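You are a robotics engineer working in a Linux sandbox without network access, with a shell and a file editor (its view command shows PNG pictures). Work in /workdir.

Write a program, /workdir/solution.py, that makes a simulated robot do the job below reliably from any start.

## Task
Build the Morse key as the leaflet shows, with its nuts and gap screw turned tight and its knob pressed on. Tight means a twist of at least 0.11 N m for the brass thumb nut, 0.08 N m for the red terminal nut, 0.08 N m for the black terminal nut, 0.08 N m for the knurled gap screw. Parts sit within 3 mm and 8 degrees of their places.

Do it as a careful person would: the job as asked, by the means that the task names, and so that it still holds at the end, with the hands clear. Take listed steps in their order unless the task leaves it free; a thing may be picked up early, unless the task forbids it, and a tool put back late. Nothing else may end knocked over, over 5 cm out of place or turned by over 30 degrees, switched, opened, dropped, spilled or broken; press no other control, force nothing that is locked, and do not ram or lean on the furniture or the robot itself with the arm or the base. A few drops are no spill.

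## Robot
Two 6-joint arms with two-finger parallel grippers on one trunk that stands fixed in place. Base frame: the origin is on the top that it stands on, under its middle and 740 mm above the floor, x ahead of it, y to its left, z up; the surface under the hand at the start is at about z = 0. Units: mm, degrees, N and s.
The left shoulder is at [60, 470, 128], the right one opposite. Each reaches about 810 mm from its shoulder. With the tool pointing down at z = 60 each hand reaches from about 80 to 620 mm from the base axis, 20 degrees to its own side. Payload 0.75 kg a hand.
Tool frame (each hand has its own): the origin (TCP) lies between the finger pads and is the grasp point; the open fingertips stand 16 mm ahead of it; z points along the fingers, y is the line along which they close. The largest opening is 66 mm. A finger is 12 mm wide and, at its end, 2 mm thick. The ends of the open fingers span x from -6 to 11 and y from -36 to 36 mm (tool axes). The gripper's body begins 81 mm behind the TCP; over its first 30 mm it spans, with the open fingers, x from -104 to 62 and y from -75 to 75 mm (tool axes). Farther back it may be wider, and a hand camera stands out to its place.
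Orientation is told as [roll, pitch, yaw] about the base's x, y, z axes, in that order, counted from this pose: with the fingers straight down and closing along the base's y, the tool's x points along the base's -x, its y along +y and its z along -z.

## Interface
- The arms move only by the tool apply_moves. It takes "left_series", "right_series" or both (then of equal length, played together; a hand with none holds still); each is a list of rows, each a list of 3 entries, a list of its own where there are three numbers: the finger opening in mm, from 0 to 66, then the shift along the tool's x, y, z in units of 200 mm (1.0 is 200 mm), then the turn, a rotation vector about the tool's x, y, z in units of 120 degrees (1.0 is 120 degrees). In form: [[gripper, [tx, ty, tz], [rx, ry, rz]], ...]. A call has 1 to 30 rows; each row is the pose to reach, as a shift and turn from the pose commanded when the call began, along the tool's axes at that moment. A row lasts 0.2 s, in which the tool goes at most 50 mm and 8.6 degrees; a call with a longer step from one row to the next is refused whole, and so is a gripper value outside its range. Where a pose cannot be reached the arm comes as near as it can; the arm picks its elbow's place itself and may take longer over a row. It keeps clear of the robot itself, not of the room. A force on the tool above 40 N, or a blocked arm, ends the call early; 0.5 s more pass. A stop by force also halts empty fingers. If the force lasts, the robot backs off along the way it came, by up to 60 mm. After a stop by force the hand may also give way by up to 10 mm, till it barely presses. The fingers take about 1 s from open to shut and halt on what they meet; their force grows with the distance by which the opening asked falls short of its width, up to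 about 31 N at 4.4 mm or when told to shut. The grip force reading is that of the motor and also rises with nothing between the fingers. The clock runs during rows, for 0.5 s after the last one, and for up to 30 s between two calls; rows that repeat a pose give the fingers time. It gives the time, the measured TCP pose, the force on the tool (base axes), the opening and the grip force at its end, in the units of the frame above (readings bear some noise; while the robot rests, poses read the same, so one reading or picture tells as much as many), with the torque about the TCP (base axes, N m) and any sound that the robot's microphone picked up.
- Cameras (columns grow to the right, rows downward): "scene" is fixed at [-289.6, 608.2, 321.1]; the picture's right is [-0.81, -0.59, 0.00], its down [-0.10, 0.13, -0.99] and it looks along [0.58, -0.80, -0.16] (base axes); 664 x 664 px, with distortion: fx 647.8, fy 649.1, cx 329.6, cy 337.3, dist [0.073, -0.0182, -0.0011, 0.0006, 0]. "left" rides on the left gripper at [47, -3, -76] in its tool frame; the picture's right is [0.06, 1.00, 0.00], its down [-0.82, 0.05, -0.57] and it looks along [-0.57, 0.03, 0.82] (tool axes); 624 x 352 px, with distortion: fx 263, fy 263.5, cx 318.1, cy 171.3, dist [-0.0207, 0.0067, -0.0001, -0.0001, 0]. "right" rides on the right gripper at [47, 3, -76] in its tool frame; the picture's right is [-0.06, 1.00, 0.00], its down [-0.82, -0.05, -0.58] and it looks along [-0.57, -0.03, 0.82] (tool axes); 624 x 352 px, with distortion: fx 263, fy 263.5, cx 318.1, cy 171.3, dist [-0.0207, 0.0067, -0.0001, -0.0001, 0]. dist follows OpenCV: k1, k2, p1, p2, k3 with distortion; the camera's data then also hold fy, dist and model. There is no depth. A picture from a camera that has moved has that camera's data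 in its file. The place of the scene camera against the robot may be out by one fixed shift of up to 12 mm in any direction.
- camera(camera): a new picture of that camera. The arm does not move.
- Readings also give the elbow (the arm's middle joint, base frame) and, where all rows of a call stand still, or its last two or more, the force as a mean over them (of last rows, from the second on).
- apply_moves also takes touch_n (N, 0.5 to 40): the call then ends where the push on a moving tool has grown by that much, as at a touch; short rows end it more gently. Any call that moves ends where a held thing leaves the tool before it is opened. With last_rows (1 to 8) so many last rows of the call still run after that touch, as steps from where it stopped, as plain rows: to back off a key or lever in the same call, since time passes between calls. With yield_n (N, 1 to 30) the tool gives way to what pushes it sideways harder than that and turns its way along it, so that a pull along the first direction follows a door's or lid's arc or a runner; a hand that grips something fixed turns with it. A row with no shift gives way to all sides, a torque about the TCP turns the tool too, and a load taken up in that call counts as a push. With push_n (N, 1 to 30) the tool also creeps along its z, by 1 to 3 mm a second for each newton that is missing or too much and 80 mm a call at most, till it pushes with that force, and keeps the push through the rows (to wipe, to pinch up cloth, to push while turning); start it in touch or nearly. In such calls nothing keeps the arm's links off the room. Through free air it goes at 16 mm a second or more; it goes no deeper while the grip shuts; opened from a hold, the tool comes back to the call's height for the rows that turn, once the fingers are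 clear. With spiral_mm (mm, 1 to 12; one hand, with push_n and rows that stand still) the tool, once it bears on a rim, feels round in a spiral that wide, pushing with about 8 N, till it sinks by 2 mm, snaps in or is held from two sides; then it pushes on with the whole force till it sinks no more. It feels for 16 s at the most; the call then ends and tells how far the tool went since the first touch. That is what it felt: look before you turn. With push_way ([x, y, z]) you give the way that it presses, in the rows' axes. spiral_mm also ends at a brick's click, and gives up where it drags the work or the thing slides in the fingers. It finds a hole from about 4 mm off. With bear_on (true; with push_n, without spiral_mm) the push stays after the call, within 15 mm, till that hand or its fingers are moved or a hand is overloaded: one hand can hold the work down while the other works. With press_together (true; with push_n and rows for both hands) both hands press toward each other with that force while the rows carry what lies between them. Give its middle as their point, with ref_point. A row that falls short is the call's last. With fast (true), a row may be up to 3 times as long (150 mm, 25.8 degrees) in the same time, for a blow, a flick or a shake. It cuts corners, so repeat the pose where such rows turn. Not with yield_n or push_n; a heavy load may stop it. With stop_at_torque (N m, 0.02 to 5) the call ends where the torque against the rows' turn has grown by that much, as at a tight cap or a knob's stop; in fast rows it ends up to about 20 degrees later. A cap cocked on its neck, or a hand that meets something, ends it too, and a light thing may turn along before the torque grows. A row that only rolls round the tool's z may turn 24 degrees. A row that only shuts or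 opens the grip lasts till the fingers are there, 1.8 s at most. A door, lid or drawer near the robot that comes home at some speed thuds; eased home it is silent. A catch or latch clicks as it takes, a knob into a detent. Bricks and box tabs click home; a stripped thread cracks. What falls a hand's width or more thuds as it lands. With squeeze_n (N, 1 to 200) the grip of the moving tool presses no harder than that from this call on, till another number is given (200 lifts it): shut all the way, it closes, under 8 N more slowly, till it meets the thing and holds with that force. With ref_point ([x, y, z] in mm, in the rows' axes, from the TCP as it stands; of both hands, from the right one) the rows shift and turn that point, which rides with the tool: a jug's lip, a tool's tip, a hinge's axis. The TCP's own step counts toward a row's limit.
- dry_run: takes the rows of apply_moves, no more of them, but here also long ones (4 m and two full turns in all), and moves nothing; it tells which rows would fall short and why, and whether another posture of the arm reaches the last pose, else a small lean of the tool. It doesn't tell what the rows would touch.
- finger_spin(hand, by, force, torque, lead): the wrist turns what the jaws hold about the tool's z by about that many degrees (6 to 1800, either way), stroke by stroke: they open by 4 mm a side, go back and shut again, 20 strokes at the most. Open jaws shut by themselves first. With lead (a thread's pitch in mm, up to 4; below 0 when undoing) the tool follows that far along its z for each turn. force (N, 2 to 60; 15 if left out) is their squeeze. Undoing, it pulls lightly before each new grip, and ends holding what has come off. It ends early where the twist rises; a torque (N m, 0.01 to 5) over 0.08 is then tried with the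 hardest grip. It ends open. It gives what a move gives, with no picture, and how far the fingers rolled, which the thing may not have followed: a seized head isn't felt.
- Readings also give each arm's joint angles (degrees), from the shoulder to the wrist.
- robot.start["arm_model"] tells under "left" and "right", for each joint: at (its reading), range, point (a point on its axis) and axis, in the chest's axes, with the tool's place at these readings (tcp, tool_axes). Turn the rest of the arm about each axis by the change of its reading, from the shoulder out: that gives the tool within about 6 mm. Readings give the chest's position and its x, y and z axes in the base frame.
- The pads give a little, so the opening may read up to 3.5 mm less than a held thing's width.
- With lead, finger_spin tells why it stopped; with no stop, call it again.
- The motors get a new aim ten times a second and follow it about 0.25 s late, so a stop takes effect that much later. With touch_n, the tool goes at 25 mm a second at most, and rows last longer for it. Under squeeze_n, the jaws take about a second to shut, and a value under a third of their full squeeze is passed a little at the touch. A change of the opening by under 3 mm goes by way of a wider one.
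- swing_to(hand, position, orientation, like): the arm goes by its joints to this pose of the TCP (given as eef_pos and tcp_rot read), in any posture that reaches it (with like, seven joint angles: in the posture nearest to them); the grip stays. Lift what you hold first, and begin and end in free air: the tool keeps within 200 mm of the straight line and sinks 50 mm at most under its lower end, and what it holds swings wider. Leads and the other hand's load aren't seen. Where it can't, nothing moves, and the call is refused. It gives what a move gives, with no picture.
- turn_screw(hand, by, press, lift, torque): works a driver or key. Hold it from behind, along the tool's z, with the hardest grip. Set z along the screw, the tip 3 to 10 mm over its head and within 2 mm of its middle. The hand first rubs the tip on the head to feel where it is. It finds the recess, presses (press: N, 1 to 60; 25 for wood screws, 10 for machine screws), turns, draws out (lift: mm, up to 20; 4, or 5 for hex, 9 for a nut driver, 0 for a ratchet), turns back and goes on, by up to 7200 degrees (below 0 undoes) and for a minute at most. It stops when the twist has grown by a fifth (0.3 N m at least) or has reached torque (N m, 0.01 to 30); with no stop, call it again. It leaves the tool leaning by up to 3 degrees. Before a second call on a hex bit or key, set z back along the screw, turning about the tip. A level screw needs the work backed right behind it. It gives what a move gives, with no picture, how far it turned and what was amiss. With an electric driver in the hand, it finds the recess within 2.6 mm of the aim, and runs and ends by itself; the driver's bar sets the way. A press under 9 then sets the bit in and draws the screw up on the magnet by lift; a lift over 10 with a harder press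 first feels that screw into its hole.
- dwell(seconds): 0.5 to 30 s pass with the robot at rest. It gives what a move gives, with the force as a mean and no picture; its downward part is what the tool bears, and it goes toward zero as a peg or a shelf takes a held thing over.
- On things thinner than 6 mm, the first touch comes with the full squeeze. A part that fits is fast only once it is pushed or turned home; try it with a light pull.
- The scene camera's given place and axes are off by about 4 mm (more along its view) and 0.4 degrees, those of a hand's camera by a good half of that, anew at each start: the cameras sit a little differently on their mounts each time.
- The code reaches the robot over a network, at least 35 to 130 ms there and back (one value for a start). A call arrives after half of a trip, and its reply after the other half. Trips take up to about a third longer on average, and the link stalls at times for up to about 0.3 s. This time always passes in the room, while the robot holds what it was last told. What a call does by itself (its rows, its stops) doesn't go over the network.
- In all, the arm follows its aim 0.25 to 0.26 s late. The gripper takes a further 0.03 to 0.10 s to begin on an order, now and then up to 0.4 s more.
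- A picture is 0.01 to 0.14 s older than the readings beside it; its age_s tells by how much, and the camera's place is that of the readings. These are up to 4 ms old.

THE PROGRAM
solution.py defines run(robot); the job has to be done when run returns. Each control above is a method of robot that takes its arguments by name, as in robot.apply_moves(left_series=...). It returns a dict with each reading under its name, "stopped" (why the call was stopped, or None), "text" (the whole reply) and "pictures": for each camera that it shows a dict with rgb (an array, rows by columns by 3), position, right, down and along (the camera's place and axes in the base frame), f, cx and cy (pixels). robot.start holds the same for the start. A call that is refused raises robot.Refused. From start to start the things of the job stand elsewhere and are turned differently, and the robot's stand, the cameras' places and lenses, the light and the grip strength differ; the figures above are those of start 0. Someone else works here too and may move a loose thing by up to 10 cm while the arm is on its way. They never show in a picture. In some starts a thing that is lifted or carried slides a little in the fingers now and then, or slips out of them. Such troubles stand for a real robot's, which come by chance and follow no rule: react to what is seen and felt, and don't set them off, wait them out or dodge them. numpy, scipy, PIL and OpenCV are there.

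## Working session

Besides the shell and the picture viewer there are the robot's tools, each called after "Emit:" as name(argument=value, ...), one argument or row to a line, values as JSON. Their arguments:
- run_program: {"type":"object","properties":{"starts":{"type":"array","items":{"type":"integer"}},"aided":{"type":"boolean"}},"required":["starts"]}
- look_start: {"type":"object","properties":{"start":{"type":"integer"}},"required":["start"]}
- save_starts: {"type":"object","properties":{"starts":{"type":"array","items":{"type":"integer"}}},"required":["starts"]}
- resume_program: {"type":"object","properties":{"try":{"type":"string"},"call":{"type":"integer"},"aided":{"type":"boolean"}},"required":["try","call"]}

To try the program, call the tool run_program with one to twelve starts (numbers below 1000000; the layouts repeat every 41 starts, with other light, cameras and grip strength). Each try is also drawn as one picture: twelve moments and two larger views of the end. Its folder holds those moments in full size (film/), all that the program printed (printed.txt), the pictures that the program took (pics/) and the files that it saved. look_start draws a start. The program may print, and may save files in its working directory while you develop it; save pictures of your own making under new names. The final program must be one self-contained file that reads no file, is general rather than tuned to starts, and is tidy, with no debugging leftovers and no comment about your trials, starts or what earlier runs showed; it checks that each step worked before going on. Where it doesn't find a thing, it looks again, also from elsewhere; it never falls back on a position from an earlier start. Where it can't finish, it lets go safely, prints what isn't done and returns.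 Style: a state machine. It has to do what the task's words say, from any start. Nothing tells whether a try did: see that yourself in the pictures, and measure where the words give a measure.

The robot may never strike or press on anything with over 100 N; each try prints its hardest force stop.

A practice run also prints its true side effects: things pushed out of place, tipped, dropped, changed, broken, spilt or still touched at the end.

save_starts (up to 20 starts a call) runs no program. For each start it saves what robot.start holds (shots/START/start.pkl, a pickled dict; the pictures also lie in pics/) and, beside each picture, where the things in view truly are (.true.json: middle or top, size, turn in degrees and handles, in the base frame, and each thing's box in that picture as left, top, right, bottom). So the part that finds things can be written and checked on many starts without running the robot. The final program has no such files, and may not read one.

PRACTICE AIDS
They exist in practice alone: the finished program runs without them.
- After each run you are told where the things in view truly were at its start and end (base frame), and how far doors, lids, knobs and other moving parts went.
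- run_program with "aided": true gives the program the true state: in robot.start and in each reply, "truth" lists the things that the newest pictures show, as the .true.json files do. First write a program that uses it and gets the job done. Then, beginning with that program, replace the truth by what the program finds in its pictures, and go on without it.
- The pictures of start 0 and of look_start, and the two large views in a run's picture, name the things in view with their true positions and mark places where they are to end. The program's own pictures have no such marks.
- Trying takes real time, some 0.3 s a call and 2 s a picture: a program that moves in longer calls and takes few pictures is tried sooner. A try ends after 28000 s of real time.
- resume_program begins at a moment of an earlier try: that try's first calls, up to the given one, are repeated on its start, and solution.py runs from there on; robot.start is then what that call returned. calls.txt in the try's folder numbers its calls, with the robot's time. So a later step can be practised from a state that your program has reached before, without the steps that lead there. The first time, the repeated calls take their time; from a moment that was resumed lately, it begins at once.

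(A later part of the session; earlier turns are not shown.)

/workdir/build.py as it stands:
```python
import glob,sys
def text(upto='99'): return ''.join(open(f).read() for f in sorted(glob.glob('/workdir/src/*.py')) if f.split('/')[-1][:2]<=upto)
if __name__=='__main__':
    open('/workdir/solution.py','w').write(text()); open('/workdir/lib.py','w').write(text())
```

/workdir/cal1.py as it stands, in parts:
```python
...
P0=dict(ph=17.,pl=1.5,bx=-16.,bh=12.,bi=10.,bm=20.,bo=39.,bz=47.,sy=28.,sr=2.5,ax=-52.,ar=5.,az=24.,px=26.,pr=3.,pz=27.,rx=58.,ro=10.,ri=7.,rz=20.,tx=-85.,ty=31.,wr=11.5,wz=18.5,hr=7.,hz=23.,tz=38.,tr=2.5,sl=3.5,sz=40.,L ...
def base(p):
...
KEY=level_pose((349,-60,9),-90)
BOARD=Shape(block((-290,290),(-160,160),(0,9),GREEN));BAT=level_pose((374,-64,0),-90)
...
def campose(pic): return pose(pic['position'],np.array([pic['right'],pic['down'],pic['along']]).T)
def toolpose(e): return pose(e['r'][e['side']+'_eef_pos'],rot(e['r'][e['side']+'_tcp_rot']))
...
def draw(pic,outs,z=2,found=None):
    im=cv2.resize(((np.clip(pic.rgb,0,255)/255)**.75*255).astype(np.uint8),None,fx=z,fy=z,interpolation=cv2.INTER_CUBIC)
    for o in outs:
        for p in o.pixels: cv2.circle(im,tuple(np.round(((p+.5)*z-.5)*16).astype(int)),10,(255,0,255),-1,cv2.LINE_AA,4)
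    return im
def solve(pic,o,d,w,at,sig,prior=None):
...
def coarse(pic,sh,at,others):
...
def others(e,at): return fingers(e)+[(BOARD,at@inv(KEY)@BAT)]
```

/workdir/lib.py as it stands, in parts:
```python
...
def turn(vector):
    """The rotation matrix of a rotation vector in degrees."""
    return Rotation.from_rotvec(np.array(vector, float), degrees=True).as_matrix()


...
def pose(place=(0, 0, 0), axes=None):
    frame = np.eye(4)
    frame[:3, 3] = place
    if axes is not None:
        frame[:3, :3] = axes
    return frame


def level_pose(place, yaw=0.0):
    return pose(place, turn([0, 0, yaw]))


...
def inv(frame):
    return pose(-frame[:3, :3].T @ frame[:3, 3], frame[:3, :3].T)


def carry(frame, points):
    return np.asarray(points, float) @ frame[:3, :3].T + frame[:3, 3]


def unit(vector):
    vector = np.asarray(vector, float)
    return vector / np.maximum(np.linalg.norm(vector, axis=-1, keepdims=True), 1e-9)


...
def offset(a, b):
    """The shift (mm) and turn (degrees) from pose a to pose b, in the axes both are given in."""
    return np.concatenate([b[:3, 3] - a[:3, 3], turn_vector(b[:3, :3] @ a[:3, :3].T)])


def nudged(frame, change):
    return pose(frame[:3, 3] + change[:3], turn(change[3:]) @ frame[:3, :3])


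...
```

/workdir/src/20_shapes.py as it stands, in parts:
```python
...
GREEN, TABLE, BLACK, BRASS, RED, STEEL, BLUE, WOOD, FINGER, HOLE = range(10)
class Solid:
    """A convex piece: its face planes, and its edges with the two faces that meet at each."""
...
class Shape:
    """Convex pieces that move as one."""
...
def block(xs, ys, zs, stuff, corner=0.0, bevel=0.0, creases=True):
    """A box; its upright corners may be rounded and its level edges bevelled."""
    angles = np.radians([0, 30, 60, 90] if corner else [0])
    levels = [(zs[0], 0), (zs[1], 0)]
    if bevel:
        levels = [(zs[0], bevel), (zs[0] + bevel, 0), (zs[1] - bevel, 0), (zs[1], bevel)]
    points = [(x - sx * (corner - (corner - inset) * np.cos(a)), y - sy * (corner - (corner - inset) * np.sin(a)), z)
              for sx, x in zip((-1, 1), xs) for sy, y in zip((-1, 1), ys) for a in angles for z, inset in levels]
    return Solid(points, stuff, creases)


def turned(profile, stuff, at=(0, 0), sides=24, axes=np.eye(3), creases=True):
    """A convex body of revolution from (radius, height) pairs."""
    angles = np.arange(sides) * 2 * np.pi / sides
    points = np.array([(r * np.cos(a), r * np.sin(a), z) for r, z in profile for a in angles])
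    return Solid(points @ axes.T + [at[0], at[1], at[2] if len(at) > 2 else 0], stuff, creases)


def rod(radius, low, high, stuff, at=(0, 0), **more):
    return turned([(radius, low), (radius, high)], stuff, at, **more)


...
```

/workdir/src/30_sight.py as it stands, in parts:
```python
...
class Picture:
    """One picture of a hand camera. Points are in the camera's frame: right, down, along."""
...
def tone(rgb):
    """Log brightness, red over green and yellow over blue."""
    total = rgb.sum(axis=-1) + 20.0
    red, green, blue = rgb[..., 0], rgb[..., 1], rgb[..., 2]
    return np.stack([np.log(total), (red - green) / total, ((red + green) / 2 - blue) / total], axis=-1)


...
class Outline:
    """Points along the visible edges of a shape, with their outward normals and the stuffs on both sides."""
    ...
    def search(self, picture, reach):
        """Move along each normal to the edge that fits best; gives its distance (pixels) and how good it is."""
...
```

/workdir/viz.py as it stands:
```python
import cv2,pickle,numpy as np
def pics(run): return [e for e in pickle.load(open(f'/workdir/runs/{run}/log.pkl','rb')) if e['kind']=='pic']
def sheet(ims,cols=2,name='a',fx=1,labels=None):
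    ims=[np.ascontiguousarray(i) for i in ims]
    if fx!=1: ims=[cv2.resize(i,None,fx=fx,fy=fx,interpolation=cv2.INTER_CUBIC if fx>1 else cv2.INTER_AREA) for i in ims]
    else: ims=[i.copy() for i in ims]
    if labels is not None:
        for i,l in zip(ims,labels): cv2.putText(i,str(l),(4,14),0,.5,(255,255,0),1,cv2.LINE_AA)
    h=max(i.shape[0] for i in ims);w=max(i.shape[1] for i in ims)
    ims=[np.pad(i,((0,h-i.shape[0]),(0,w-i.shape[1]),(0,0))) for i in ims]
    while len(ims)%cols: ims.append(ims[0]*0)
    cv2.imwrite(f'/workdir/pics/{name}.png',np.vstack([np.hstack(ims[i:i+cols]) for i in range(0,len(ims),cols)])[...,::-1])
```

View /workdir/pics/a.png

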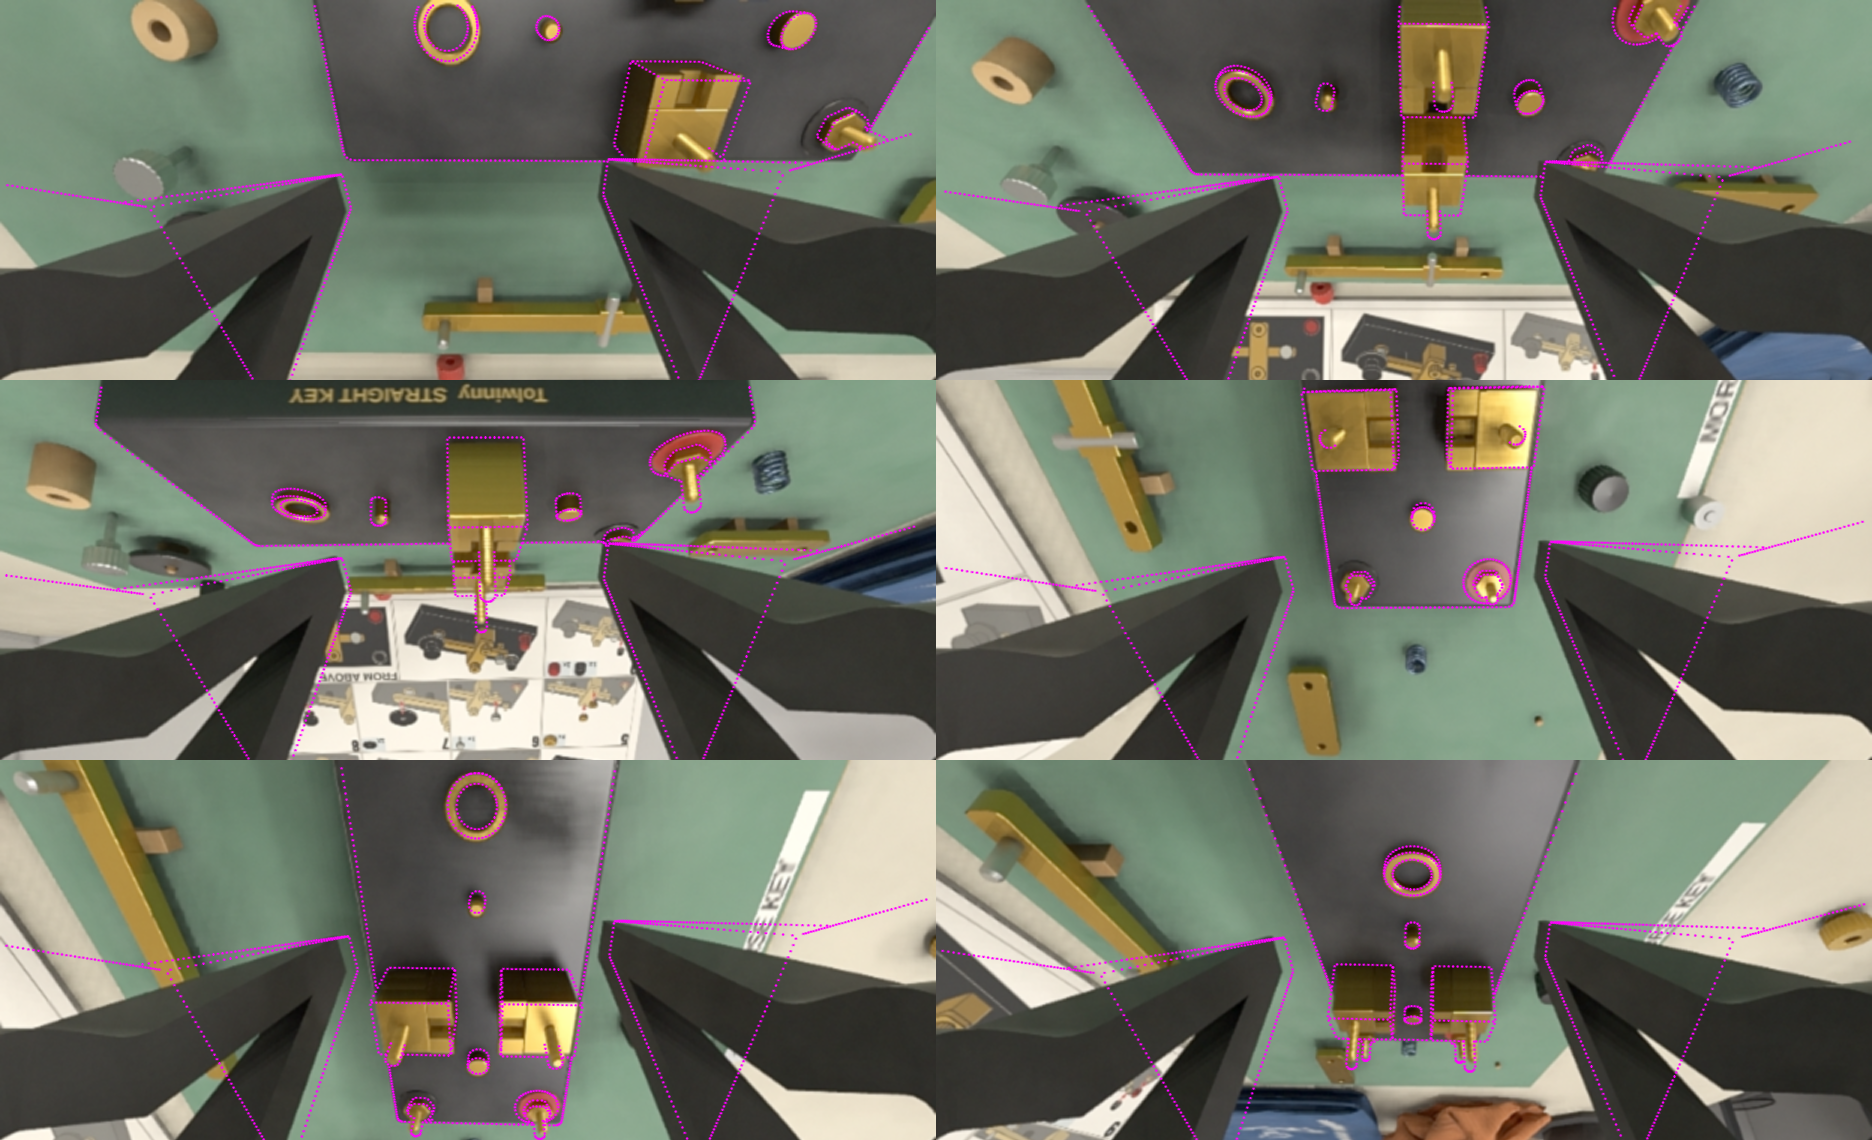

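```bash
cd /workdir; cat >> cal1.py <<'E'
def bundle(fn,p,free,views,rounds=(6,4,4,3),fixpose=False,verbose=True,psig=1.0):
    "views: dicts with pic, at, others(at)"
    p=dict(p)
    for reach in rounds:
        sh=fn(p);dV=[(fn({**p,k:p[k]+.01}).points-sh.points)/.01 for k in free]
        Hs=np.eye(len(free))*psig;bs=np.zeros(len(free));keep=[];tot=[]
        for v in views:
            pic=v['pic'];o=Outline(pic,sh,v['at'],v['others'](v['at']));d,w=o.search(pic,reach)
            if not fixpose: at,r=solve(pic,o,d,w,v['at'],reach/3)
            else: at,r=v['at'],-d
            X=carry(at,o.points);n=o.normal*pic.focus
            g=np.column_stack([n/X[:,2:],-np.sum(n*X[:,:2],1)/X[:,2]**2])
            J=np.hstack([g,np.cross(X-at[:3,3],g)*np.pi/180]);a,b=sh.ends[o.edge].T
            gb=g@at[:3,:3]
            Jp=np.column_stack([np.sum(gb*(D[a]*(1-o.share[:,None])+D[b]*o.share[:,None]),1) for D in dV])
            W=w*o.weight/(1+(r/(reach/3))**2)**2
            A=J.T@(J*W[:,None])+np.diag(v.get('prior',[1e-3]*6))+np.eye(6)*(1e9 if fixpose else 0);B=J.T@(Jp*W[:,None]);ga=J.T@(W*r)
            Ai=np.linalg.inv(A);Hs+=Jp.T@(Jp*W[:,None])-B.T@Ai@B;bs+=Jp.T@(W*r)-B.T@Ai@ga
            keep.append((v,at,Ai,B,ga));v['rms']=np.sqrt((W*r*r).sum()/W.sum());v['q']=W.sum()/o.weight.sum();tot.append((v['rms'],v['q']))
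        dp=-np.linalg.solve(Hs,bs)
        for k,x in zip(free,dp): p[k]+=x
        for v,at,Ai,B,ga in keep: v['at']=nudged(at,-Ai@(ga+B@dp))
        if verbose: print(reach,np.mean(tot,0),np.abs(dp).max().round(2))
    print({k:round(float(p[k]),2) for k in p})
    return p
E
cat > t.py <<'E'
from cal1 import *
import cal1,pickle
V=[];sh=base(P0)
for run in ('006_start0','006_start1'):
  for i,e in enumerate(pics(run)):
    if i<6 or i in(24,25,31):continue
    pic=Picture(e['pic']);at=inv(campose(e['pic']))@KEY
    at=coarse(pic,sh,at,others(e,at))
    for reach in (10,8,6,4):
        o=Outline(pic,sh,at,others(e,at));d,w=o.search(pic,reach);at,r=solve(pic,o,d,w,at,reach/2)
    V.append(dict(pic=pic,at=at,others=lambda at,e=e:others(e,at),e=e,name=(run,i)))
free=[k for k in P0 if k not in('L','W','ph','sl','sz','bm')]
p=bundle(base,P0,free,V,(8,6,5,4,4,3,3))
for v in V[:26]: print(v['name'][1],round(v['rms'],2),round(v['q'],2),offset(campose(v['e']['pic']),KEY@inv(v['at'])))
pickle.dump((p,[(v['name'],v['at']) for v in V]),open('base1.pkl','wb'))
sh=base(p)
sheet([draw(v['pic'],[Outline(v['pic'],sh,v['at'],v['others'](v['at']))],3)[y*3:y*3+390,x*3:x*3+600] for v,x,y in [(V[2],400,0),(V[8],225,125),(V[5],290,0),(V[9],220,65),(V[7],220,30),(V[10],160,0)]],3)
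E
python3 t.py
```

```text
8 [0.89 0.57] 1.77
6 [0.58 0.61] 1.31
5 [0.46 0.62] 0.64
4 [0.39 0.61] 0.34
4 [0.37 0.62] 0.24
3 [0.3  0.59] 0.28
3 [0.3  0.59] 0.2
{'ph': 17.0, 'pl': -1.49, 'bx': -15.66, 'bh': 12.06, 'bi': 9.17, 'bm': 20.0, 'bo': 37.32, 'bz': 43.02, 'sy': 28.34, 'sr': 2.33, 'ax': -52.05, 'ar': 4.85, 'az': 24.17, 'px': 24.53, 'pr': 2.92, 'pz': 26.29, 'rx': 56.86, 'ro': 9.75, 'ri': 10.15, 'rz': 20.69, 'tx': -84.5, 'ty': 32.52, 'wr': 10.6, 'wz': 19.22, 'hr': 7.0, 'hz': 23.01, 'tz': 35.3, 'tr': 2.55, 'sl': 3.5, 'sz': 40.0, 'L': 100.0, 'W': 46.0, 'st': 62.95}
6 0.23 0.74 [-0.72  0.38 -2.72  0.8  -1.26  2.83]
7 0.36 0.6 [-16.42   1.46  -6.23   0.36  -6.09   3.05]
8 0.3 0.62 [-2.84 -0.08 -4.55  0.55 -1.83  3.46]
9 0.28 0.66 [-3.72  1.56 -3.05  0.81 -2.02  3.03]
10 0.26 0.66 [-4.26  0.73 -2.17  0.16 -1.38  3.86]
11 0.34 0.54 [-8.03  1.63 -2.74 -0.98 -0.77  4.07]
12 0.25 0.61 [-3.08  2.85 -2.02  0.07 -1.85  2.97]
13 0.29 0.55 [-4.1   3.73 -1.33  0.11 -2.05  2.95]
14 0.32 0.57 [-3.56  1.89 -2.03  0.11 -1.96  3.33]
15 0.29 0.61 [-3.08 -1.89 -1.77 -0.71 -3.24  2.61]
16 0.28 0.63 [-4.98  3.69  0.05  0.16 -2.26  3.15]
17 0.3 0.57 [-5.76  2.02 -1.04  0.71 -2.23  3.  ]
18 0.29 0.55 [-3.2   3.01 -0.92 -0.13 -1.97  3.08]
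19 0.24 0.71 [-2.78  0.55 -3.24  0.71 -1.71  3.11]
20 0.34 0.63 [-10.82  -1.69  -1.55   1.3   -3.88   3.31]
21 0.31 0.57 [-4.5  -1.09 -0.32  1.4  -2.05  3.14]
22 0.31 0.59 [-4.49  0.53 -0.27  1.26 -1.82  3.16]
23 0.25 0.72 [-1.47  0.14 -4.87  0.4  -1.58  3.09]
26 0.26 0.69 [ 4.    7.05  0.03 -2.5   3.4  -0.34]
27 0.26 0.69 [ 3.74  7.4  -0.88 -2.43  3.22  0.1 ]
28 0.37 0.52 [ 2.88  4.71 -1.55 -2.33  3.68  2.19]
29 0.26 0.63 [ 0.8   3.58 -4.84 -2.55  3.38  0.42]
30 0.34 0.56 [ 1.79  3.03 -0.42 -3.18  2.36  3.41]
32 0.27 0.5 [ 1.58  5.2  -6.09 -3.76  3.03  1.74]
33 0.29 0.64 [ 2.52  6.84 -3.1  -3.67  3.12  0.85]
6 0.23 0.67 [-0.18  0.8  -4.67  0.41 -1.55 -1.46]
```

View /workdir/pics/a.png

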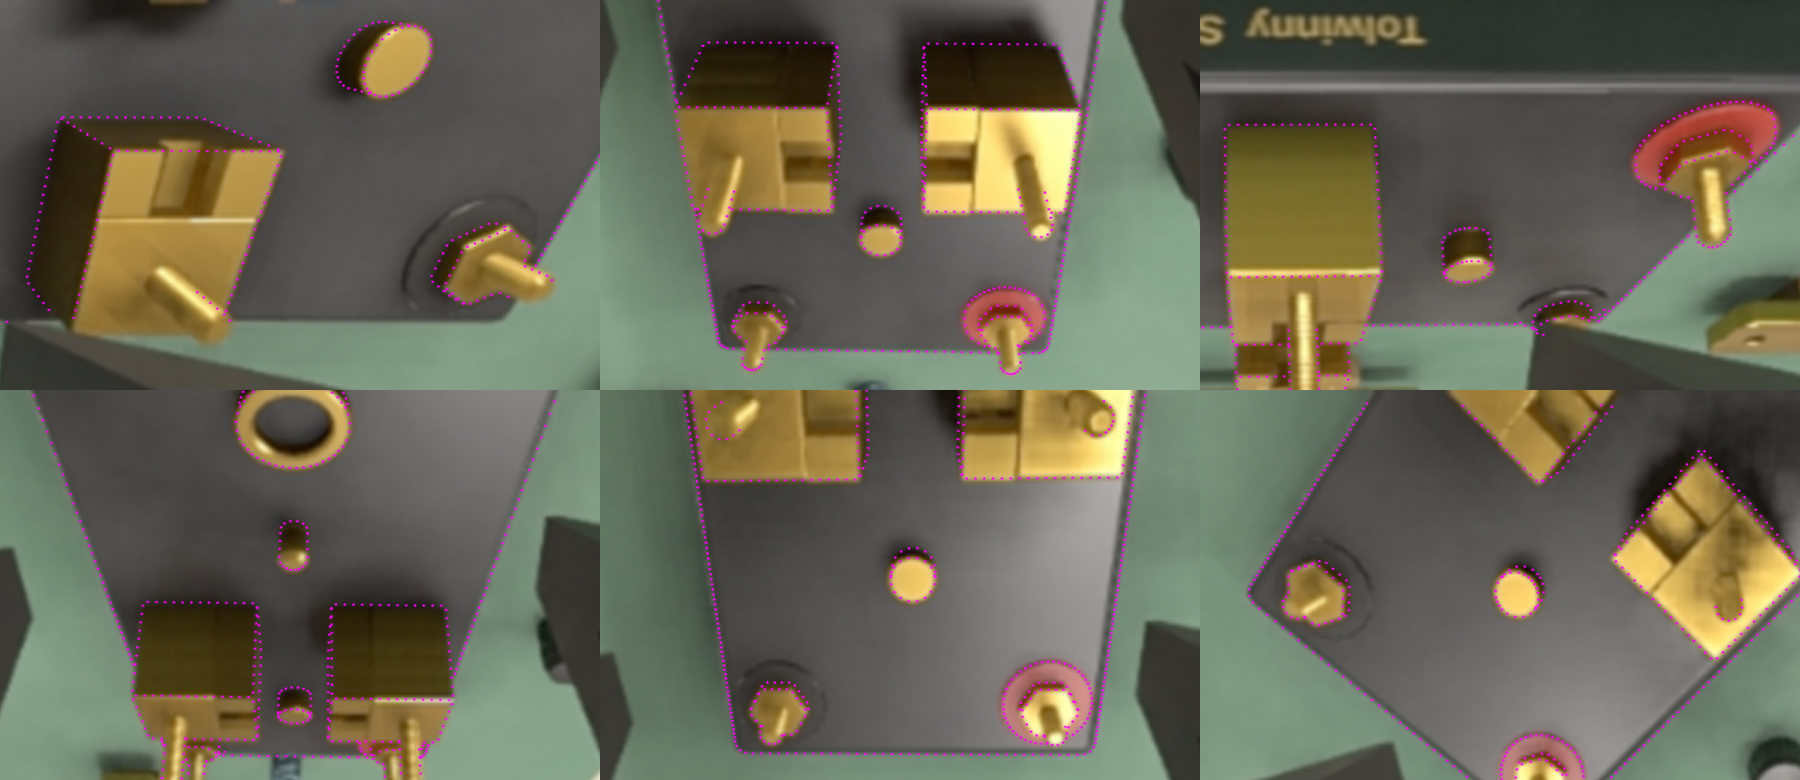

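```bash
cd /workdir; python3 - <<'E'
import re
s=open('cal1.py').read()
s=s.replace("""        sh=fn(p);dV=[(fn({**p,k:p[k]+.01}).points-sh.points)/.01 for k in free]
""","""        cache={}
        def get(key):
            if key not in cache:
                f=fn if key is None else (lambda p:fn(p,key))
                sh=f(p);cache[key]=sh,[(f({**p,k:p[k]+.01}).points-sh.points)/.01 for k in free]
            return cache[key]
""").replace("            pic=v['pic'];o=Outline","            sh,dV=get(v.get('key'));pic=v['pic'];o=Outline")
s=s.replace("""            if not fixpose: at,r=solve""","""            if 'at0' in v: at,r=v['at'],-d
            elif not fixpose: at,r=solve""")
s=s.replace("            Ai=np.linalg.inv(A);","            if 'at0' in v: ga=ga+np.array(v['prior'])*offset(v['at0'],at)\n            Ai=np.linalg.inv(A);")
open('cal1.py','w').write(s)
E
cat > t.py <<'E'
from cal1 import *
import pickle
F0=dict(zA=17.,a0=-1.,a1=8.5,ai=0.,ao=1.5,b0=-12.,b1=20.,bi=2.5,bo=14.,c1=28.,ci=3.,co=18.,cz=-40.,d1=27.,dz=-50.)
def hand(p,gap):
    g=type('o',(),p);S=[]
    box=lambda x0,x1,y0,y1,z:[(x,y,z) for x in (x0,x1) for y in (y0,y1)]
    A=box(g.a0,g.a1,g.ai,g.ao,g.zA);B=box(g.b0,g.b1,g.bi,g.bo,-26)
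    for s in (-1,1):
        f=lambda pts:[(x,s*(y+gap/2),z) for x,y,z in pts]
        S+=[Solid(f(A+B),FINGER,False)]
    return Shape(*S)
V=[]
def add(e):
    T=inv(campose(e['pic']))@toolpose(e)
    V.append(dict(pic=Picture(e['pic']),at=T.copy(),at0=T,prior=[1]*3+[60]*3,others=lambda at:[],key=round(e['r'][e['side']+'_finger_gap']*2)/2,e=e))
for run in ('006_start0','006_start1'):
    for e in pics(run)[:5]: add(e)
for s in range(2,30):
    d=pickle.load(open(f'shots/{s}/start.pkl','rb'))
    for side in ('left','right'): add(dict(pic=d['pictures'][side],side=side,r=d))
free=['zA','a0','a1','ai','ao','b0','b1','bi','bo']
p=bundle(hand,F0,free,V,(20,14,10,6,5,4,3,3,3),psig=.3)
O=np.array([offset(v['at0'],v['at']) for v in V]);print(O[:10],O[10:].mean(0),O[10:].std(0),[v['e']['r']['right_finger_gap'] for v in V[:10]],[round(v['rms'],2) for v in V[:14]])
sheet([draw(v['pic'],[Outline(v['pic'],hand(p,v['key']),v['at'],[])],1.4)[100:] for v in (V[0],V[2],V[3],V[4])],2)
E
python3 t.py
```

```text
20 [3.74 0.23] 2.61
14 [1.11 0.37] 0.74
10 [0.52 0.39] 0.24
6 [0.29 0.39] 0.15
5 [0.24 0.39] 0.1
4 [0.21 0.39] 0.13
3 [0.18 0.38] 0.19
3 [0.18 0.38] 0.12
3 [0.18 0.38] 0.08
{'zA': 15.63, 'a0': -0.73, 'a1': 9.08, 'ai': -0.2, 'ao': 1.75, 'b0': -15.62, 'b1': 18.73, 'bi': 3.91, 'bo': 14.99, 'c1': 28.0, 'ci': 3.0, 'co': 18.0, 'cz': -40.0, 'd1': 27.0, 'dz': -50.0}
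[[-1.4  -0.14  0.85 -0.03  0.03 -0.07]
 [-1.33 -0.63  2.06 -0.09  0.03 -0.1 ]
 [-1.37  0.34  0.73 -0.09  0.01 -0.04]
 [-1.38  0.38  0.22 -0.09  0.01  0.  ]
 [-1.48 -0.06 -0.52 -0.09  0.01  0.01]
 [ 1.12 -1.75 -0.96  0.04  0.03 -0.19]
 [ 0.89 -1.79 -1.16 -0.03  0.01 -0.18]
 [ 0.82 -1.9  -1.53 -0.05 -0.01 -0.13]
 [ 1.27 -1.89 -1.73 -0.07 -0.02 -0.08]
 [ 1.31 -2.04 -1.69 -0.09 -0.02 -0.05]] [ 0.22  0.01  0.29  0.01 -0.    0.  ] [1.22 1.64 2.41 0.07 0.04 0.12] [66.1, 45.3, 30.1, 19.1, 11.9, 66.1, 45.0, 30.1, 19.1, 12.0] [np.float64(0.1), np.float64(0.18), np.float64(0.22), np.float64(0.26), np.float64(0.28), np.float64(0.12), np.float64(0.16), np.float64(0.19), np.float64(0.24), np.float64(0.31), np.float64(0.24), np.float64(0.23), np.float64(0.23), np.float64(0.2)]
```

View /workdir/pics/a.png

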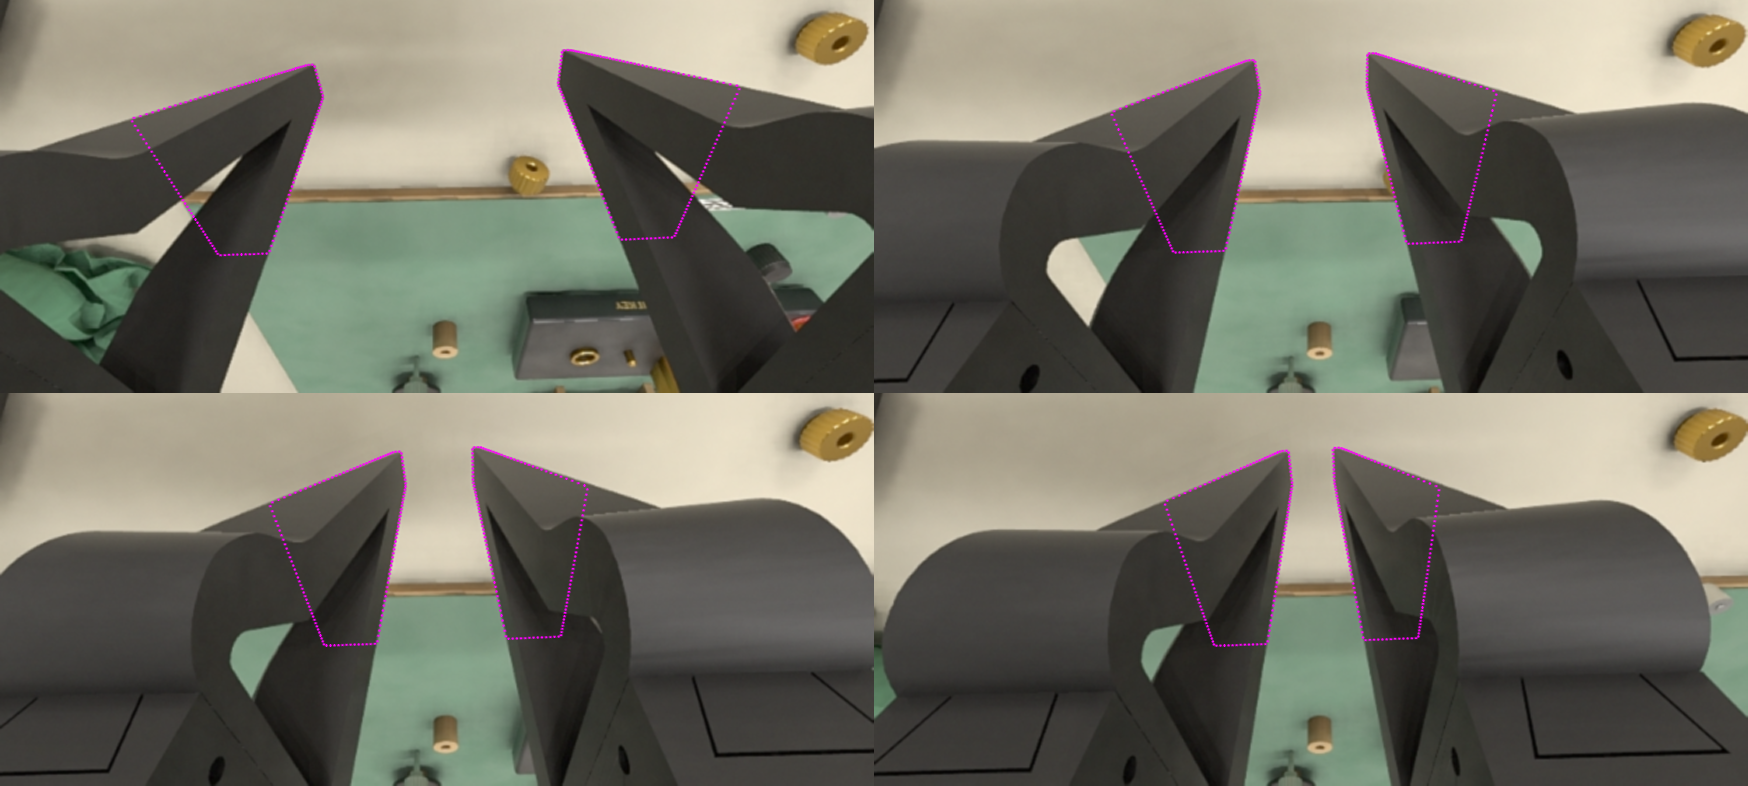

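```bash
cd /workdir; cat > kin.py <<'E'
from cal1 import *
import pickle
def chain(start,side,q):
    m=start['arm_model'][side];idx=[0,1,3,4,5,6];T=np.eye(4);P=[];A=[]
    C=pose(start['chest position'],np.array(start['chest axes']).T);T=C.copy()
    for j in idx:
        p=np.array(m['point'][j]);a=unit(m['axis'][j])
        P.append(carry(T,p));A.append(T[:3,:3]@a)
        R=turn(a*(q[j]-m['at'][j]));T=T@pose(p-R@p,R)
    return np.array(P),np.array(A),T@pose(m['tcp'],np.array(m['tool_axes']).T)
def grav(P,A,T):
    # point masses: (place, kg, first joint index that does not carry it)
    M=[((P[1]+P[2])/2,.8,2),((P[2]+P[4])/2,.7,3),(T[:3,3]-130*T[:3,2],.75,6)]
    tau=np.zeros(6)
    for c,m,n in M:
        tau[:n]+=np.sum(A[:n]*np.cross(c-P[:n],[0,0,-9.81e-3*m]),1)
    return tau
E
cat > t.py <<'E'
from kin import *
p,AT=pickle.load(open('base1.pkl','rb'))
KEY2=level_pose((349,-60,13),-90)
for s in (0,1):
  st=pickle.load(open(f'runs/006_start{s}/start.pkl','rb'));E=pics(f'006_start{s}')
  D=[]
  for (run,i),at in AT:
    if run[-1]!=str(s) or i in (7,20) or E[i]['side']!='right': continue
    e=E[i];P,A,T=chain(st,'right',e['r']['right_joint angles'])
    C=campose(e['pic']);D.append((i,P,A,grav(P,A,T),C,KEY2@inv(at),toolpose(e),e))
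  for name,nc in (('off',0),('off+sag',1),('off+sag+fr',2)):
    def model(x,d):
        i,P,A,tau,C,Ct,T,e=d;dl=x[:6]+(tau*np.r_[0,x[15:19],0] if nc else 0)
        if nc==2:
            F=np.array(e['r']['right_mean force']);M=np.array(e['r']['right_wrist_torque'])
            dl=dl+x[19:25]*np.sum(A*(np.cross(T[:3,3]-P,F)*1e-3+M),1)
        G=np.eye(4)
        for j in range(6): R=turn(A[j]*dl[j]);G=G@pose(P[j]-R@P[j],R)
        return pose(x[6:9])@G@C@pose(x[9:12],turn(x[12:15]))
    def res(x): return np.r_[np.concatenate([offset(model(x,d),d[5])*[1,1,1,3,3,3] for d in D]),x*np.r_[[.05]*6,[.1]*3,[.3]*3,[2]*3,[.05]*10]]
    x=least_squares(res,np.zeros(25),loss='soft_l1').x
    R=np.array([offset(model(x,d),d[5]) for d in D])
    print(s,name,R.std(0),'\n  ',x[:6],x[6:9],x[9:15],x[15:19],x[19:])
  if s==0:
    for d,r in zip(D,R): print(d[0],r,d[3])
E
python3 t.py
```

```text
0 off [0.62 0.51 0.82 0.17 0.23 0.09] 
   [ 0.47 -0.62  0.56 -1.33 -1.68 -2.52] [-3.72 -0.72 -3.89] [ 1.92  3.52 -2.22  0.45  0.06  0.01] [0. 0. 0. 0.] [0. 0. 0. 0. 0. 0.]
0 off+sag [0.61 0.54 0.79 0.15 0.2  0.1 ] 
   [ 0.48 -0.24  1.47 -1.32 -1.63 -2.52] [-4.21 -1.39 -3.77] [ 1.94  3.65 -2.4   0.49  0.06  0.01] [-0.03 -0.37 -0.95 -0.63] [0. 0. 0. 0. 0. 0.]
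0 off+sag+fr [0.57 0.45 0.71 0.15 0.21 0.09] 
   [ 0.47 -0.43  1.91 -1.32 -1.52 -2.52] [-4.86 -2.27 -2.82] [ 1.98  3.37 -2.05  0.49  0.06  0.01] [ 0.04 -0.63 -0.96 -0.47] [-0.    0.05 -0.06  0.07  0.06  0.59]
6 [ 1.99 -0.47 -0.02  0.2   0.33  0.09] [ 0.    7.17  3.17  0.   -0.    0.  ]
8 [-0.51 -0.3  -0.51  0.06 -0.24  0.15] [ 0.    6.66  3.15  0.   -0.01  0.  ]
9 [-0.75  0.34 -0.28  0.17 -0.48  0.1 ] [ 0.    7.97  3.22  0.   -0.    0.  ]
10 [-0.08 -0.26 -0.18  0.03 -0.03  0.06] [ 0.    6.34  3.19  0.15  0.05 -0.  ]
11 [ 0.2   0.4  -1.33  0.04 -0.25 -0.13] [ 0.    5.85  2.86  0.3  -0.1  -0.  ]
12 [-0.26  0.6   0.38 -0.2  -0.16  0.  ] [ 0.    7.54  3.23  0.   -0.    0.  ]
13 [-0.09  0.76  0.76 -0.14 -0.07 -0.07] [ 0.    7.54  3.23  0.   -0.01  0.  ]
14 [-0.16 -0.59  1.01  0.   -0.02 -0.  ] [ 0.    6.59  3.14  0.   -0.01  0.  ]
15 [-0.01 -0.58  0.72 -0.03 -0.05  0.07] [ 0.    5.01  2.99 -0.17  0.08 -0.  ]
16 [ 0.04  0.64 -0.03 -0.28  0.08  0.06] [ 0.    7.04  3.23  0.   -0.   -0.  ]
17 [ 0.03  0.09 -0.23  0.06  0.24 -0.21] [ 0.    6.61  3.2   0.   -0.01 -0.  ]
18 [-0.09  0.03  0.5  -0.2  -0.01  0.02] [ 0.    7.23  3.23  0.   -0.    0.  ]
19 [-0.29 -0.33 -0.63  0.09 -0.04  0.06] [ 0.    7.25  3.24  0.   -0.    0.  ]
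21 [ 0.2  -0.56  1.41  0.33  0.09 -0.12] [ 0.    6.59  3.18  0.   -0.01 -0.  ]
22 [ 0.2   0.27 -0.36  0.07  0.33 -0.03] [ 0.    7.16  3.22  0.   -0.   -0.  ]
23 [ 0.46  0.02 -0.95  0.05  0.13 -0.07] [ 0.    6.35  3.22  0.   -0.01  0.  ]
1 off [1.   0.61 0.97 0.25 0.45 0.2 ] 
   [ 0.53 -0.33  0.19 -1.45 -0.88  1.88] [-1.41 -0.96 -4.28] [-0.9   3.62 -1.1   0.26  0.14  0.13] [0. 0. 0. 0.] [0. 0. 0. 0. 0. 0.]
1 off+sag [0.94 0.65 0.89 0.21 0.42 0.19] 
   [ 0.5  -0.06  2.12 -1.45 -0.74  1.85] [-2.18 -1.58 -5.1 ] [-0.84  4.06 -1.73  0.31  0.15  0.13] [-0.01 -0.73 -1.45 -2.49] [0. 0. 0. 0. 0. 0.]
1 off+sag+fr [0.88 0.59 0.91 0.22 0.42 0.19] 
   [ 0.5  -0.01  1.81 -1.44 -0.72  1.85] [-2.75 -2.4  -4.36] [-0.83  4.11 -1.84  0.31  0.15  0.13] [ 0.02 -0.73 -1.5  -2.75] [-0.08  0.05 -0.04 -0.    0.03 -0.58]
```

```bash
cd /workdir; cat > t.py <<'E'
from kin import *
def green(rgb):
    c=rgb[::3,::3].reshape(-1,3).astype(float);t=tone(c)
    k=(t[:,1]<-.05)&(t[:,1]>-.17)&(t[:,0]>5.0)&(np.abs(t[:,2]-.04)<.06)
    return np.median(c[k],0),k.mean()
for run in ('006_start0','006_start1'):
    print(np.array([green(e['pic']['rgb'])[0] for e in pics(run)][::3]).T.astype(int))
    print(np.array([np.median(e['pic']['rgb'][300:340,:30].reshape(-1,3),0) for e in pics(run)][::3]).T.astype(int)[1])
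G=[]
for s in list(range(43))+[82]:
    d=pickle.load(open(f'shots/{s}/start.pkl','rb'))
    for side in ('left','right'):
        g,f=green(d['pictures'][side]['rgb'])
        if f>.08:G.append([g[1],g[0]/g[1],g[2]/g[1]])
G=np.array(G);print(np.percentile(G,[0,10,50,90,100],axis=0).T)
E
python3 t.py
```

```text
[[102 101 100  94 101  97  95  88  87  91  98  82]
 [131 130 129 121 131 125 121 114 113 116 127 106]
 [105 105 104  97 105 100  97  91  90  92 100  84]]
[28 38 30 28 30 36 28 24 24 24 23 23]
[[ 84  98  82  78  80  89  90  81  82  85  90  85]
 [107 125 104  99 103 112 114 103 104 111 119 112]
 [ 81  95  79  75  77  85  87  78  79  87  93  88]]
[21 32 25 24 24 33 25 22 25 26 21 26]
[[ 80.    87.   101.5  117.9  138.  ]
 [  0.71   0.73   0.76   0.79   0.85]
 [  0.75   0.78   0.82   0.86   0.9 ]]
numpy/_core/fromnumeric.py:3860: RuntimeWarning: Mean of empty slice.
  return _methods._mean(a, axis=axis, dtype=dtype,
numpy/_core/_methods.py:136: RuntimeWarning: invalid value encountered in divide
  ret = um.true_divide(
```

```bash
cd /workdir; cat > src/25_models.py <<'E'


def finger_pair(gap):
    """Both fingers in the tool's frame: the two wedges that end in the tips, and all that they hide."""
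    def level(xs, ys, z, side):
        return [(x, side * (y + gap / 2), z) for x in xs for y in ys]

    wedges, roots = [], []
    for side in (-1, 1):
        knee = level((-15.6, 18.7), (3.9, 15.0), -26, side)
        wedges.append(Solid(level((-0.7, 9.1), (-0.2, 1.75), 15.6, side) + knee, FINGER, False))
        roots.append(Solid(knee + level((-20, 22.5), (4.5, 20), -39, side), FINGER, False))
        roots.append(Solid(level((-20, 24), (4.5, 19), -33, side) + level((-24, 28.5), (5, 22), -42, side)
                           + level((-26, 28), (5, 22), -62, side), FINGER, False))
    return Shape(*wedges), Shape(*roots)


PALETTE = [
    (GREEN, 1.0, (5.7, -0.085, 0.025), (0.35, 0.025, 0.02)),
    (TABLE, 1.0, (6.25, 0.02, 0.05), (0.25, 0.015, 0.025)),
    (BLACK, 0.7, (5.15, 0.0, 0.0), (0.4, 0.02, 0.02)),
    (BLACK, 0.3, (4.6, -0.04, 0.02), (0.35, 0.04, 0.03)),
    (BRASS, 0.6, (5.9, 0.1, 0.29), (0.35, 0.04, 0.06)),
    (BRASS, 0.4, (4.9, 0.07, 0.28), (0.45, 0.07, 0.08)),
    (RED, 1.0, (5.6, 0.42, 0.22), (0.4, 0.1, 0.08)),
    (STEEL, 1.0, (6.0, -0.01, 0.025), (0.3, 0.025, 0.02)),
    (BLUE, 1.0, (5.2, -0.13, -0.09), (0.5, 0.05, 0.07)),
    (WOOD, 1.0, (5.8, 0.11, 0.16), (0.4, 0.03, 0.04)),
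    (FINGER, 1.0, (4.8, 0.0, 0.01), (0.4, 0.02, 0.02)),
    (HOLE, 1.0, (4.6, 0.02, 0.1), (0.6, 0.1, 0.15)),
]
E
python3 - <<'E'
s=open('/workdir/src/20_shapes.py').read()
s=s.replace("""        levels = [(zs[0], bevel), (zs[0] + bevel, 0), (zs[1] - bevel, 0), (zs[1], bevel)]
""","""        arc = [(bevel * (1 - np.sin(a)), bevel * (1 - np.cos(a))) for a in np.radians([0, 45, 90])]
        levels = [(zs[0] + rise, inset) for rise, inset in arc] + [(zs[1] - rise, inset) for rise, inset in arc]
""").replace("level edges bevelled","level edges too")
open('/workdir/src/20_shapes.py','w').write(s)
E
python3 build.py
cat > cal2.py <<'E'
from kin import *
import cal1
def green(rgb):
    c=rgb[::3,::3].reshape(-1,3).astype(float);t=tone(c)
    k=(t[:,1]<-.05)&(t[:,1]>-.17)&(t[:,0]>5.0)&(np.abs(t[:,2]-.04)<.06)
    return c[k]
def balance(E,side): return np.array([84,110,90])/np.median(np.vstack([green(e['pic']['rgb']) for e in E if e['side']==side]),0)
def mounts(E,side):
    "tool pose in camera frame from the fingers"
    E=[e for e in E if e['side']==side][:8];T0=inv(campose(E[0]['pic']))@toolpose(E[0]);T=T0.copy()
    pr=np.array([.5]*3+[60]*3);Ps=[(Picture(e['pic'],balance(E,side)),finger_pair(e['r'][side+'_finger_gap'])) for e in E]
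    for reach in (14,8,5,3,3):
        H=np.diag(pr);b=pr*offset(T0,T)
        for pic,(w_,r_) in Ps:
            o=Outline(pic,w_,T,[(r_,T)]);d,w=o.search(pic,reach);X=carry(T,o.points);n=o.normal*pic.focus
            g=np.column_stack([n/X[:,2:],-np.sum(n*X[:,:2],1)/X[:,2]**2]);J=np.hstack([g,np.cross(X-T[:3,3],g)*np.pi/180])
            W=w*o.weight/(1+(d/reach*3)**2)**2*(o.points[:,2]>-22);H=H+J.T@(J*W[:,None]);b=b-J.T@(W*d)
        T=nudged(T,-np.linalg.solve(H,b))
    return T,offset(T0,T)
def load(run):
    E=pics(run);st=pickle.load(open(f'runs/{run}/start.pkl','rb'))
    for side in {e['side'] for e in E}:
        bal=balance(E,side);T,off=mounts(E,side);print(run,side,bal,off)
        for e in E:
            if e['side']==side: e['P']=Picture(e['pic'],bal);e['tool']=T;e['F']=[(s,T) for s in finger_pair(e['r'][side+'_finger_gap'])];e['start']=st
    return E
B0=dict(ph=21.,pl=2.5,bev=1.5,cor=3.,bx=-15.6,bh=12.,bi=9.1,bo=37.1,bz=47.,sy=28.2,sr=2.4,ax=-52.,ar=4.85,az=28.1,px=24.5,pr=2.9,pz=30.3,rx=56.7,ro=9.7,ri=7.,rz=24.7,rb=1.,tx=-84.2,ty=32.3,wr=10.6,wz=23.2,hr=7.,hz=27.,tz=39.3,tr=2.5,st=67.,L=100.,W=46.)
def base(p):
    g=type('o',(),p);S=[block((-g.L,g.L),(-g.W,g.W),(g.pl,g.ph),BLACK,g.cor,g.bev)]
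    for s in (1,-1):
        ys=lambda a,b:(a,b) if s>0 else (-b,-a)
        S+=[block((g.bx-g.bh,g.bx+g.bh),ys(g.bi,g.bo),(g.ph,g.bz),BRASS),
            turned([(g.sr,g.bz),(g.sr,g.st-1.2),(g.sr-1.2,g.st)],BRASS,(g.bx,s*g.sy),12,creases=False),
            turned([(g.hr,g.wz),(g.hr,g.hz)],BRASS,(g.tx,s*g.ty),6,axes=turn([0,0,30])),
            turned([(g.tr,g.hz),(g.tr,g.tz-1.2),(g.tr-1.2,g.tz)],BRASS,(g.tx,s*g.ty),12,creases=False)]
    S+=[rod(g.wr,g.ph,g.wz,RED,(g.tx,-g.ty),creases=False),rod(g.ar,g.ph,g.az,BRASS,(g.ax,0),sides=16),turned([(g.pr,g.ph),(g.pr,g.pz-1),(g.pr-1,g.pz)],BRASS,(g.px,0),12,creases=False),
        turned([(g.ro,g.ph),(g.ro,g.rz-g.rb),(g.ro-g.rb,g.rz)],BRASS,(g.rx,0),creases=False)]
    return Shape(*S)
E
cat > t.py <<'E'
from cal2 import *
p,AT=pickle.load(open('base1.pkl','rb'));V=[]
RUN={r:load(r) for r in ('006_start0','006_start1')}
for (run,i),at in AT:
    e=RUN[run][i]
    V.append(dict(pic=e['P'],at=at@pose((0,0,-4)),others=lambda at,e=e:e['F']+[(BOARD,at@inv(KEY)@BAT)],e=e,name=(run,i)))
free=[k for k in B0 if k not in('L','W','ph','ri','rb','cor')]
p=bundle(base,B0,free,V,(8,6,4,4,3,3,3,3,3),psig=.3)
print([round(float(v['rms']),2) for v in V])
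pickle.dump((p,[(v['name'],v['at']) for v in V]),open('base2.pkl','wb'))
E=RUN['006_start0']
sheet([draw(e['P'],[Outline(e['P'],*e['F'][1],[e['F'][0]])],1)[100:] for e in (E[0],E[2],E[3],E[4])],2)
E
python3 t.py
```

```text
006_start0 right [0.88 0.89 0.91] [-1.41 -0.22  0.98 -0.13  0.09 -0.08]
006_start0 left [0.94 0.96 0.99] [-1.16 -0.62 -3.93  0.21 -0.37 -0.  ]
006_start1 right [0.99 1.02 1.1 ] [ 1.14 -1.83 -0.91 -0.02 -0.02 -0.2 ]
006_start1 left [0.95 0.95 0.99] [-1.15  2.02  1.08 -0.19 -0.23 -0.  ]
8 [0.54 0.72] 1.62
6 [0.42 0.71] 0.28
4 [0.33 0.67] 0.09
4 [0.33 0.68] 0.06
3 [0.28 0.64] 0.04
3 [0.28 0.64] 0.03
3 [0.27 0.64] 0.01
3 [0.27 0.64] 0.01
3 [0.27 0.64] 0.01
{'ph': 21.0, 'pl': 1.88, 'bev': 3.59, 'cor': 3.0, 'bx': -15.89, 'bh': 11.96, 'bi': 9.01, 'bo': 36.83, 'bz': 46.39, 'sy': 28.04, 'sr': 2.35, 'ax': -51.88, 'ar': 4.81, 'az': 27.69, 'px': 24.07, 'pr': 2.97, 'pz': 29.7, 'rx': 56.06, 'ro': 9.74, 'ri': 7.0, 'rz': 25.88, 'rb': 1.0, 'tx': -83.97, 'ty': 32.12, 'wr': 10.53, 'wz': 22.68, 'hr': 6.93, 'hz': 26.53, 'tz': 38.77, 'tr': 2.48, 'st': 66.07, 'L': 100.0, 'W': 46.0}
[0.24, 0.37, 0.22, 0.22, 0.22, 0.26, 0.25, 0.29, 0.28, 0.28, 0.29, 0.29, 0.3, 0.23, 0.32, 0.28, 0.28, 0.23, 0.23, 0.21, 0.36, 0.22, 0.3, 0.29, 0.25, 0.24, 0.35, 0.24, 0.22, 0.27, 0.27, 0.27, 0.3, 0.31, 0.28, 0.28, 0.29, 0.32, 0.22, 0.33, 0.28, 0.29, 0.3, 0.24, 0.22, 0.47, 0.22, 0.29, 0.31, 0.25]
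```

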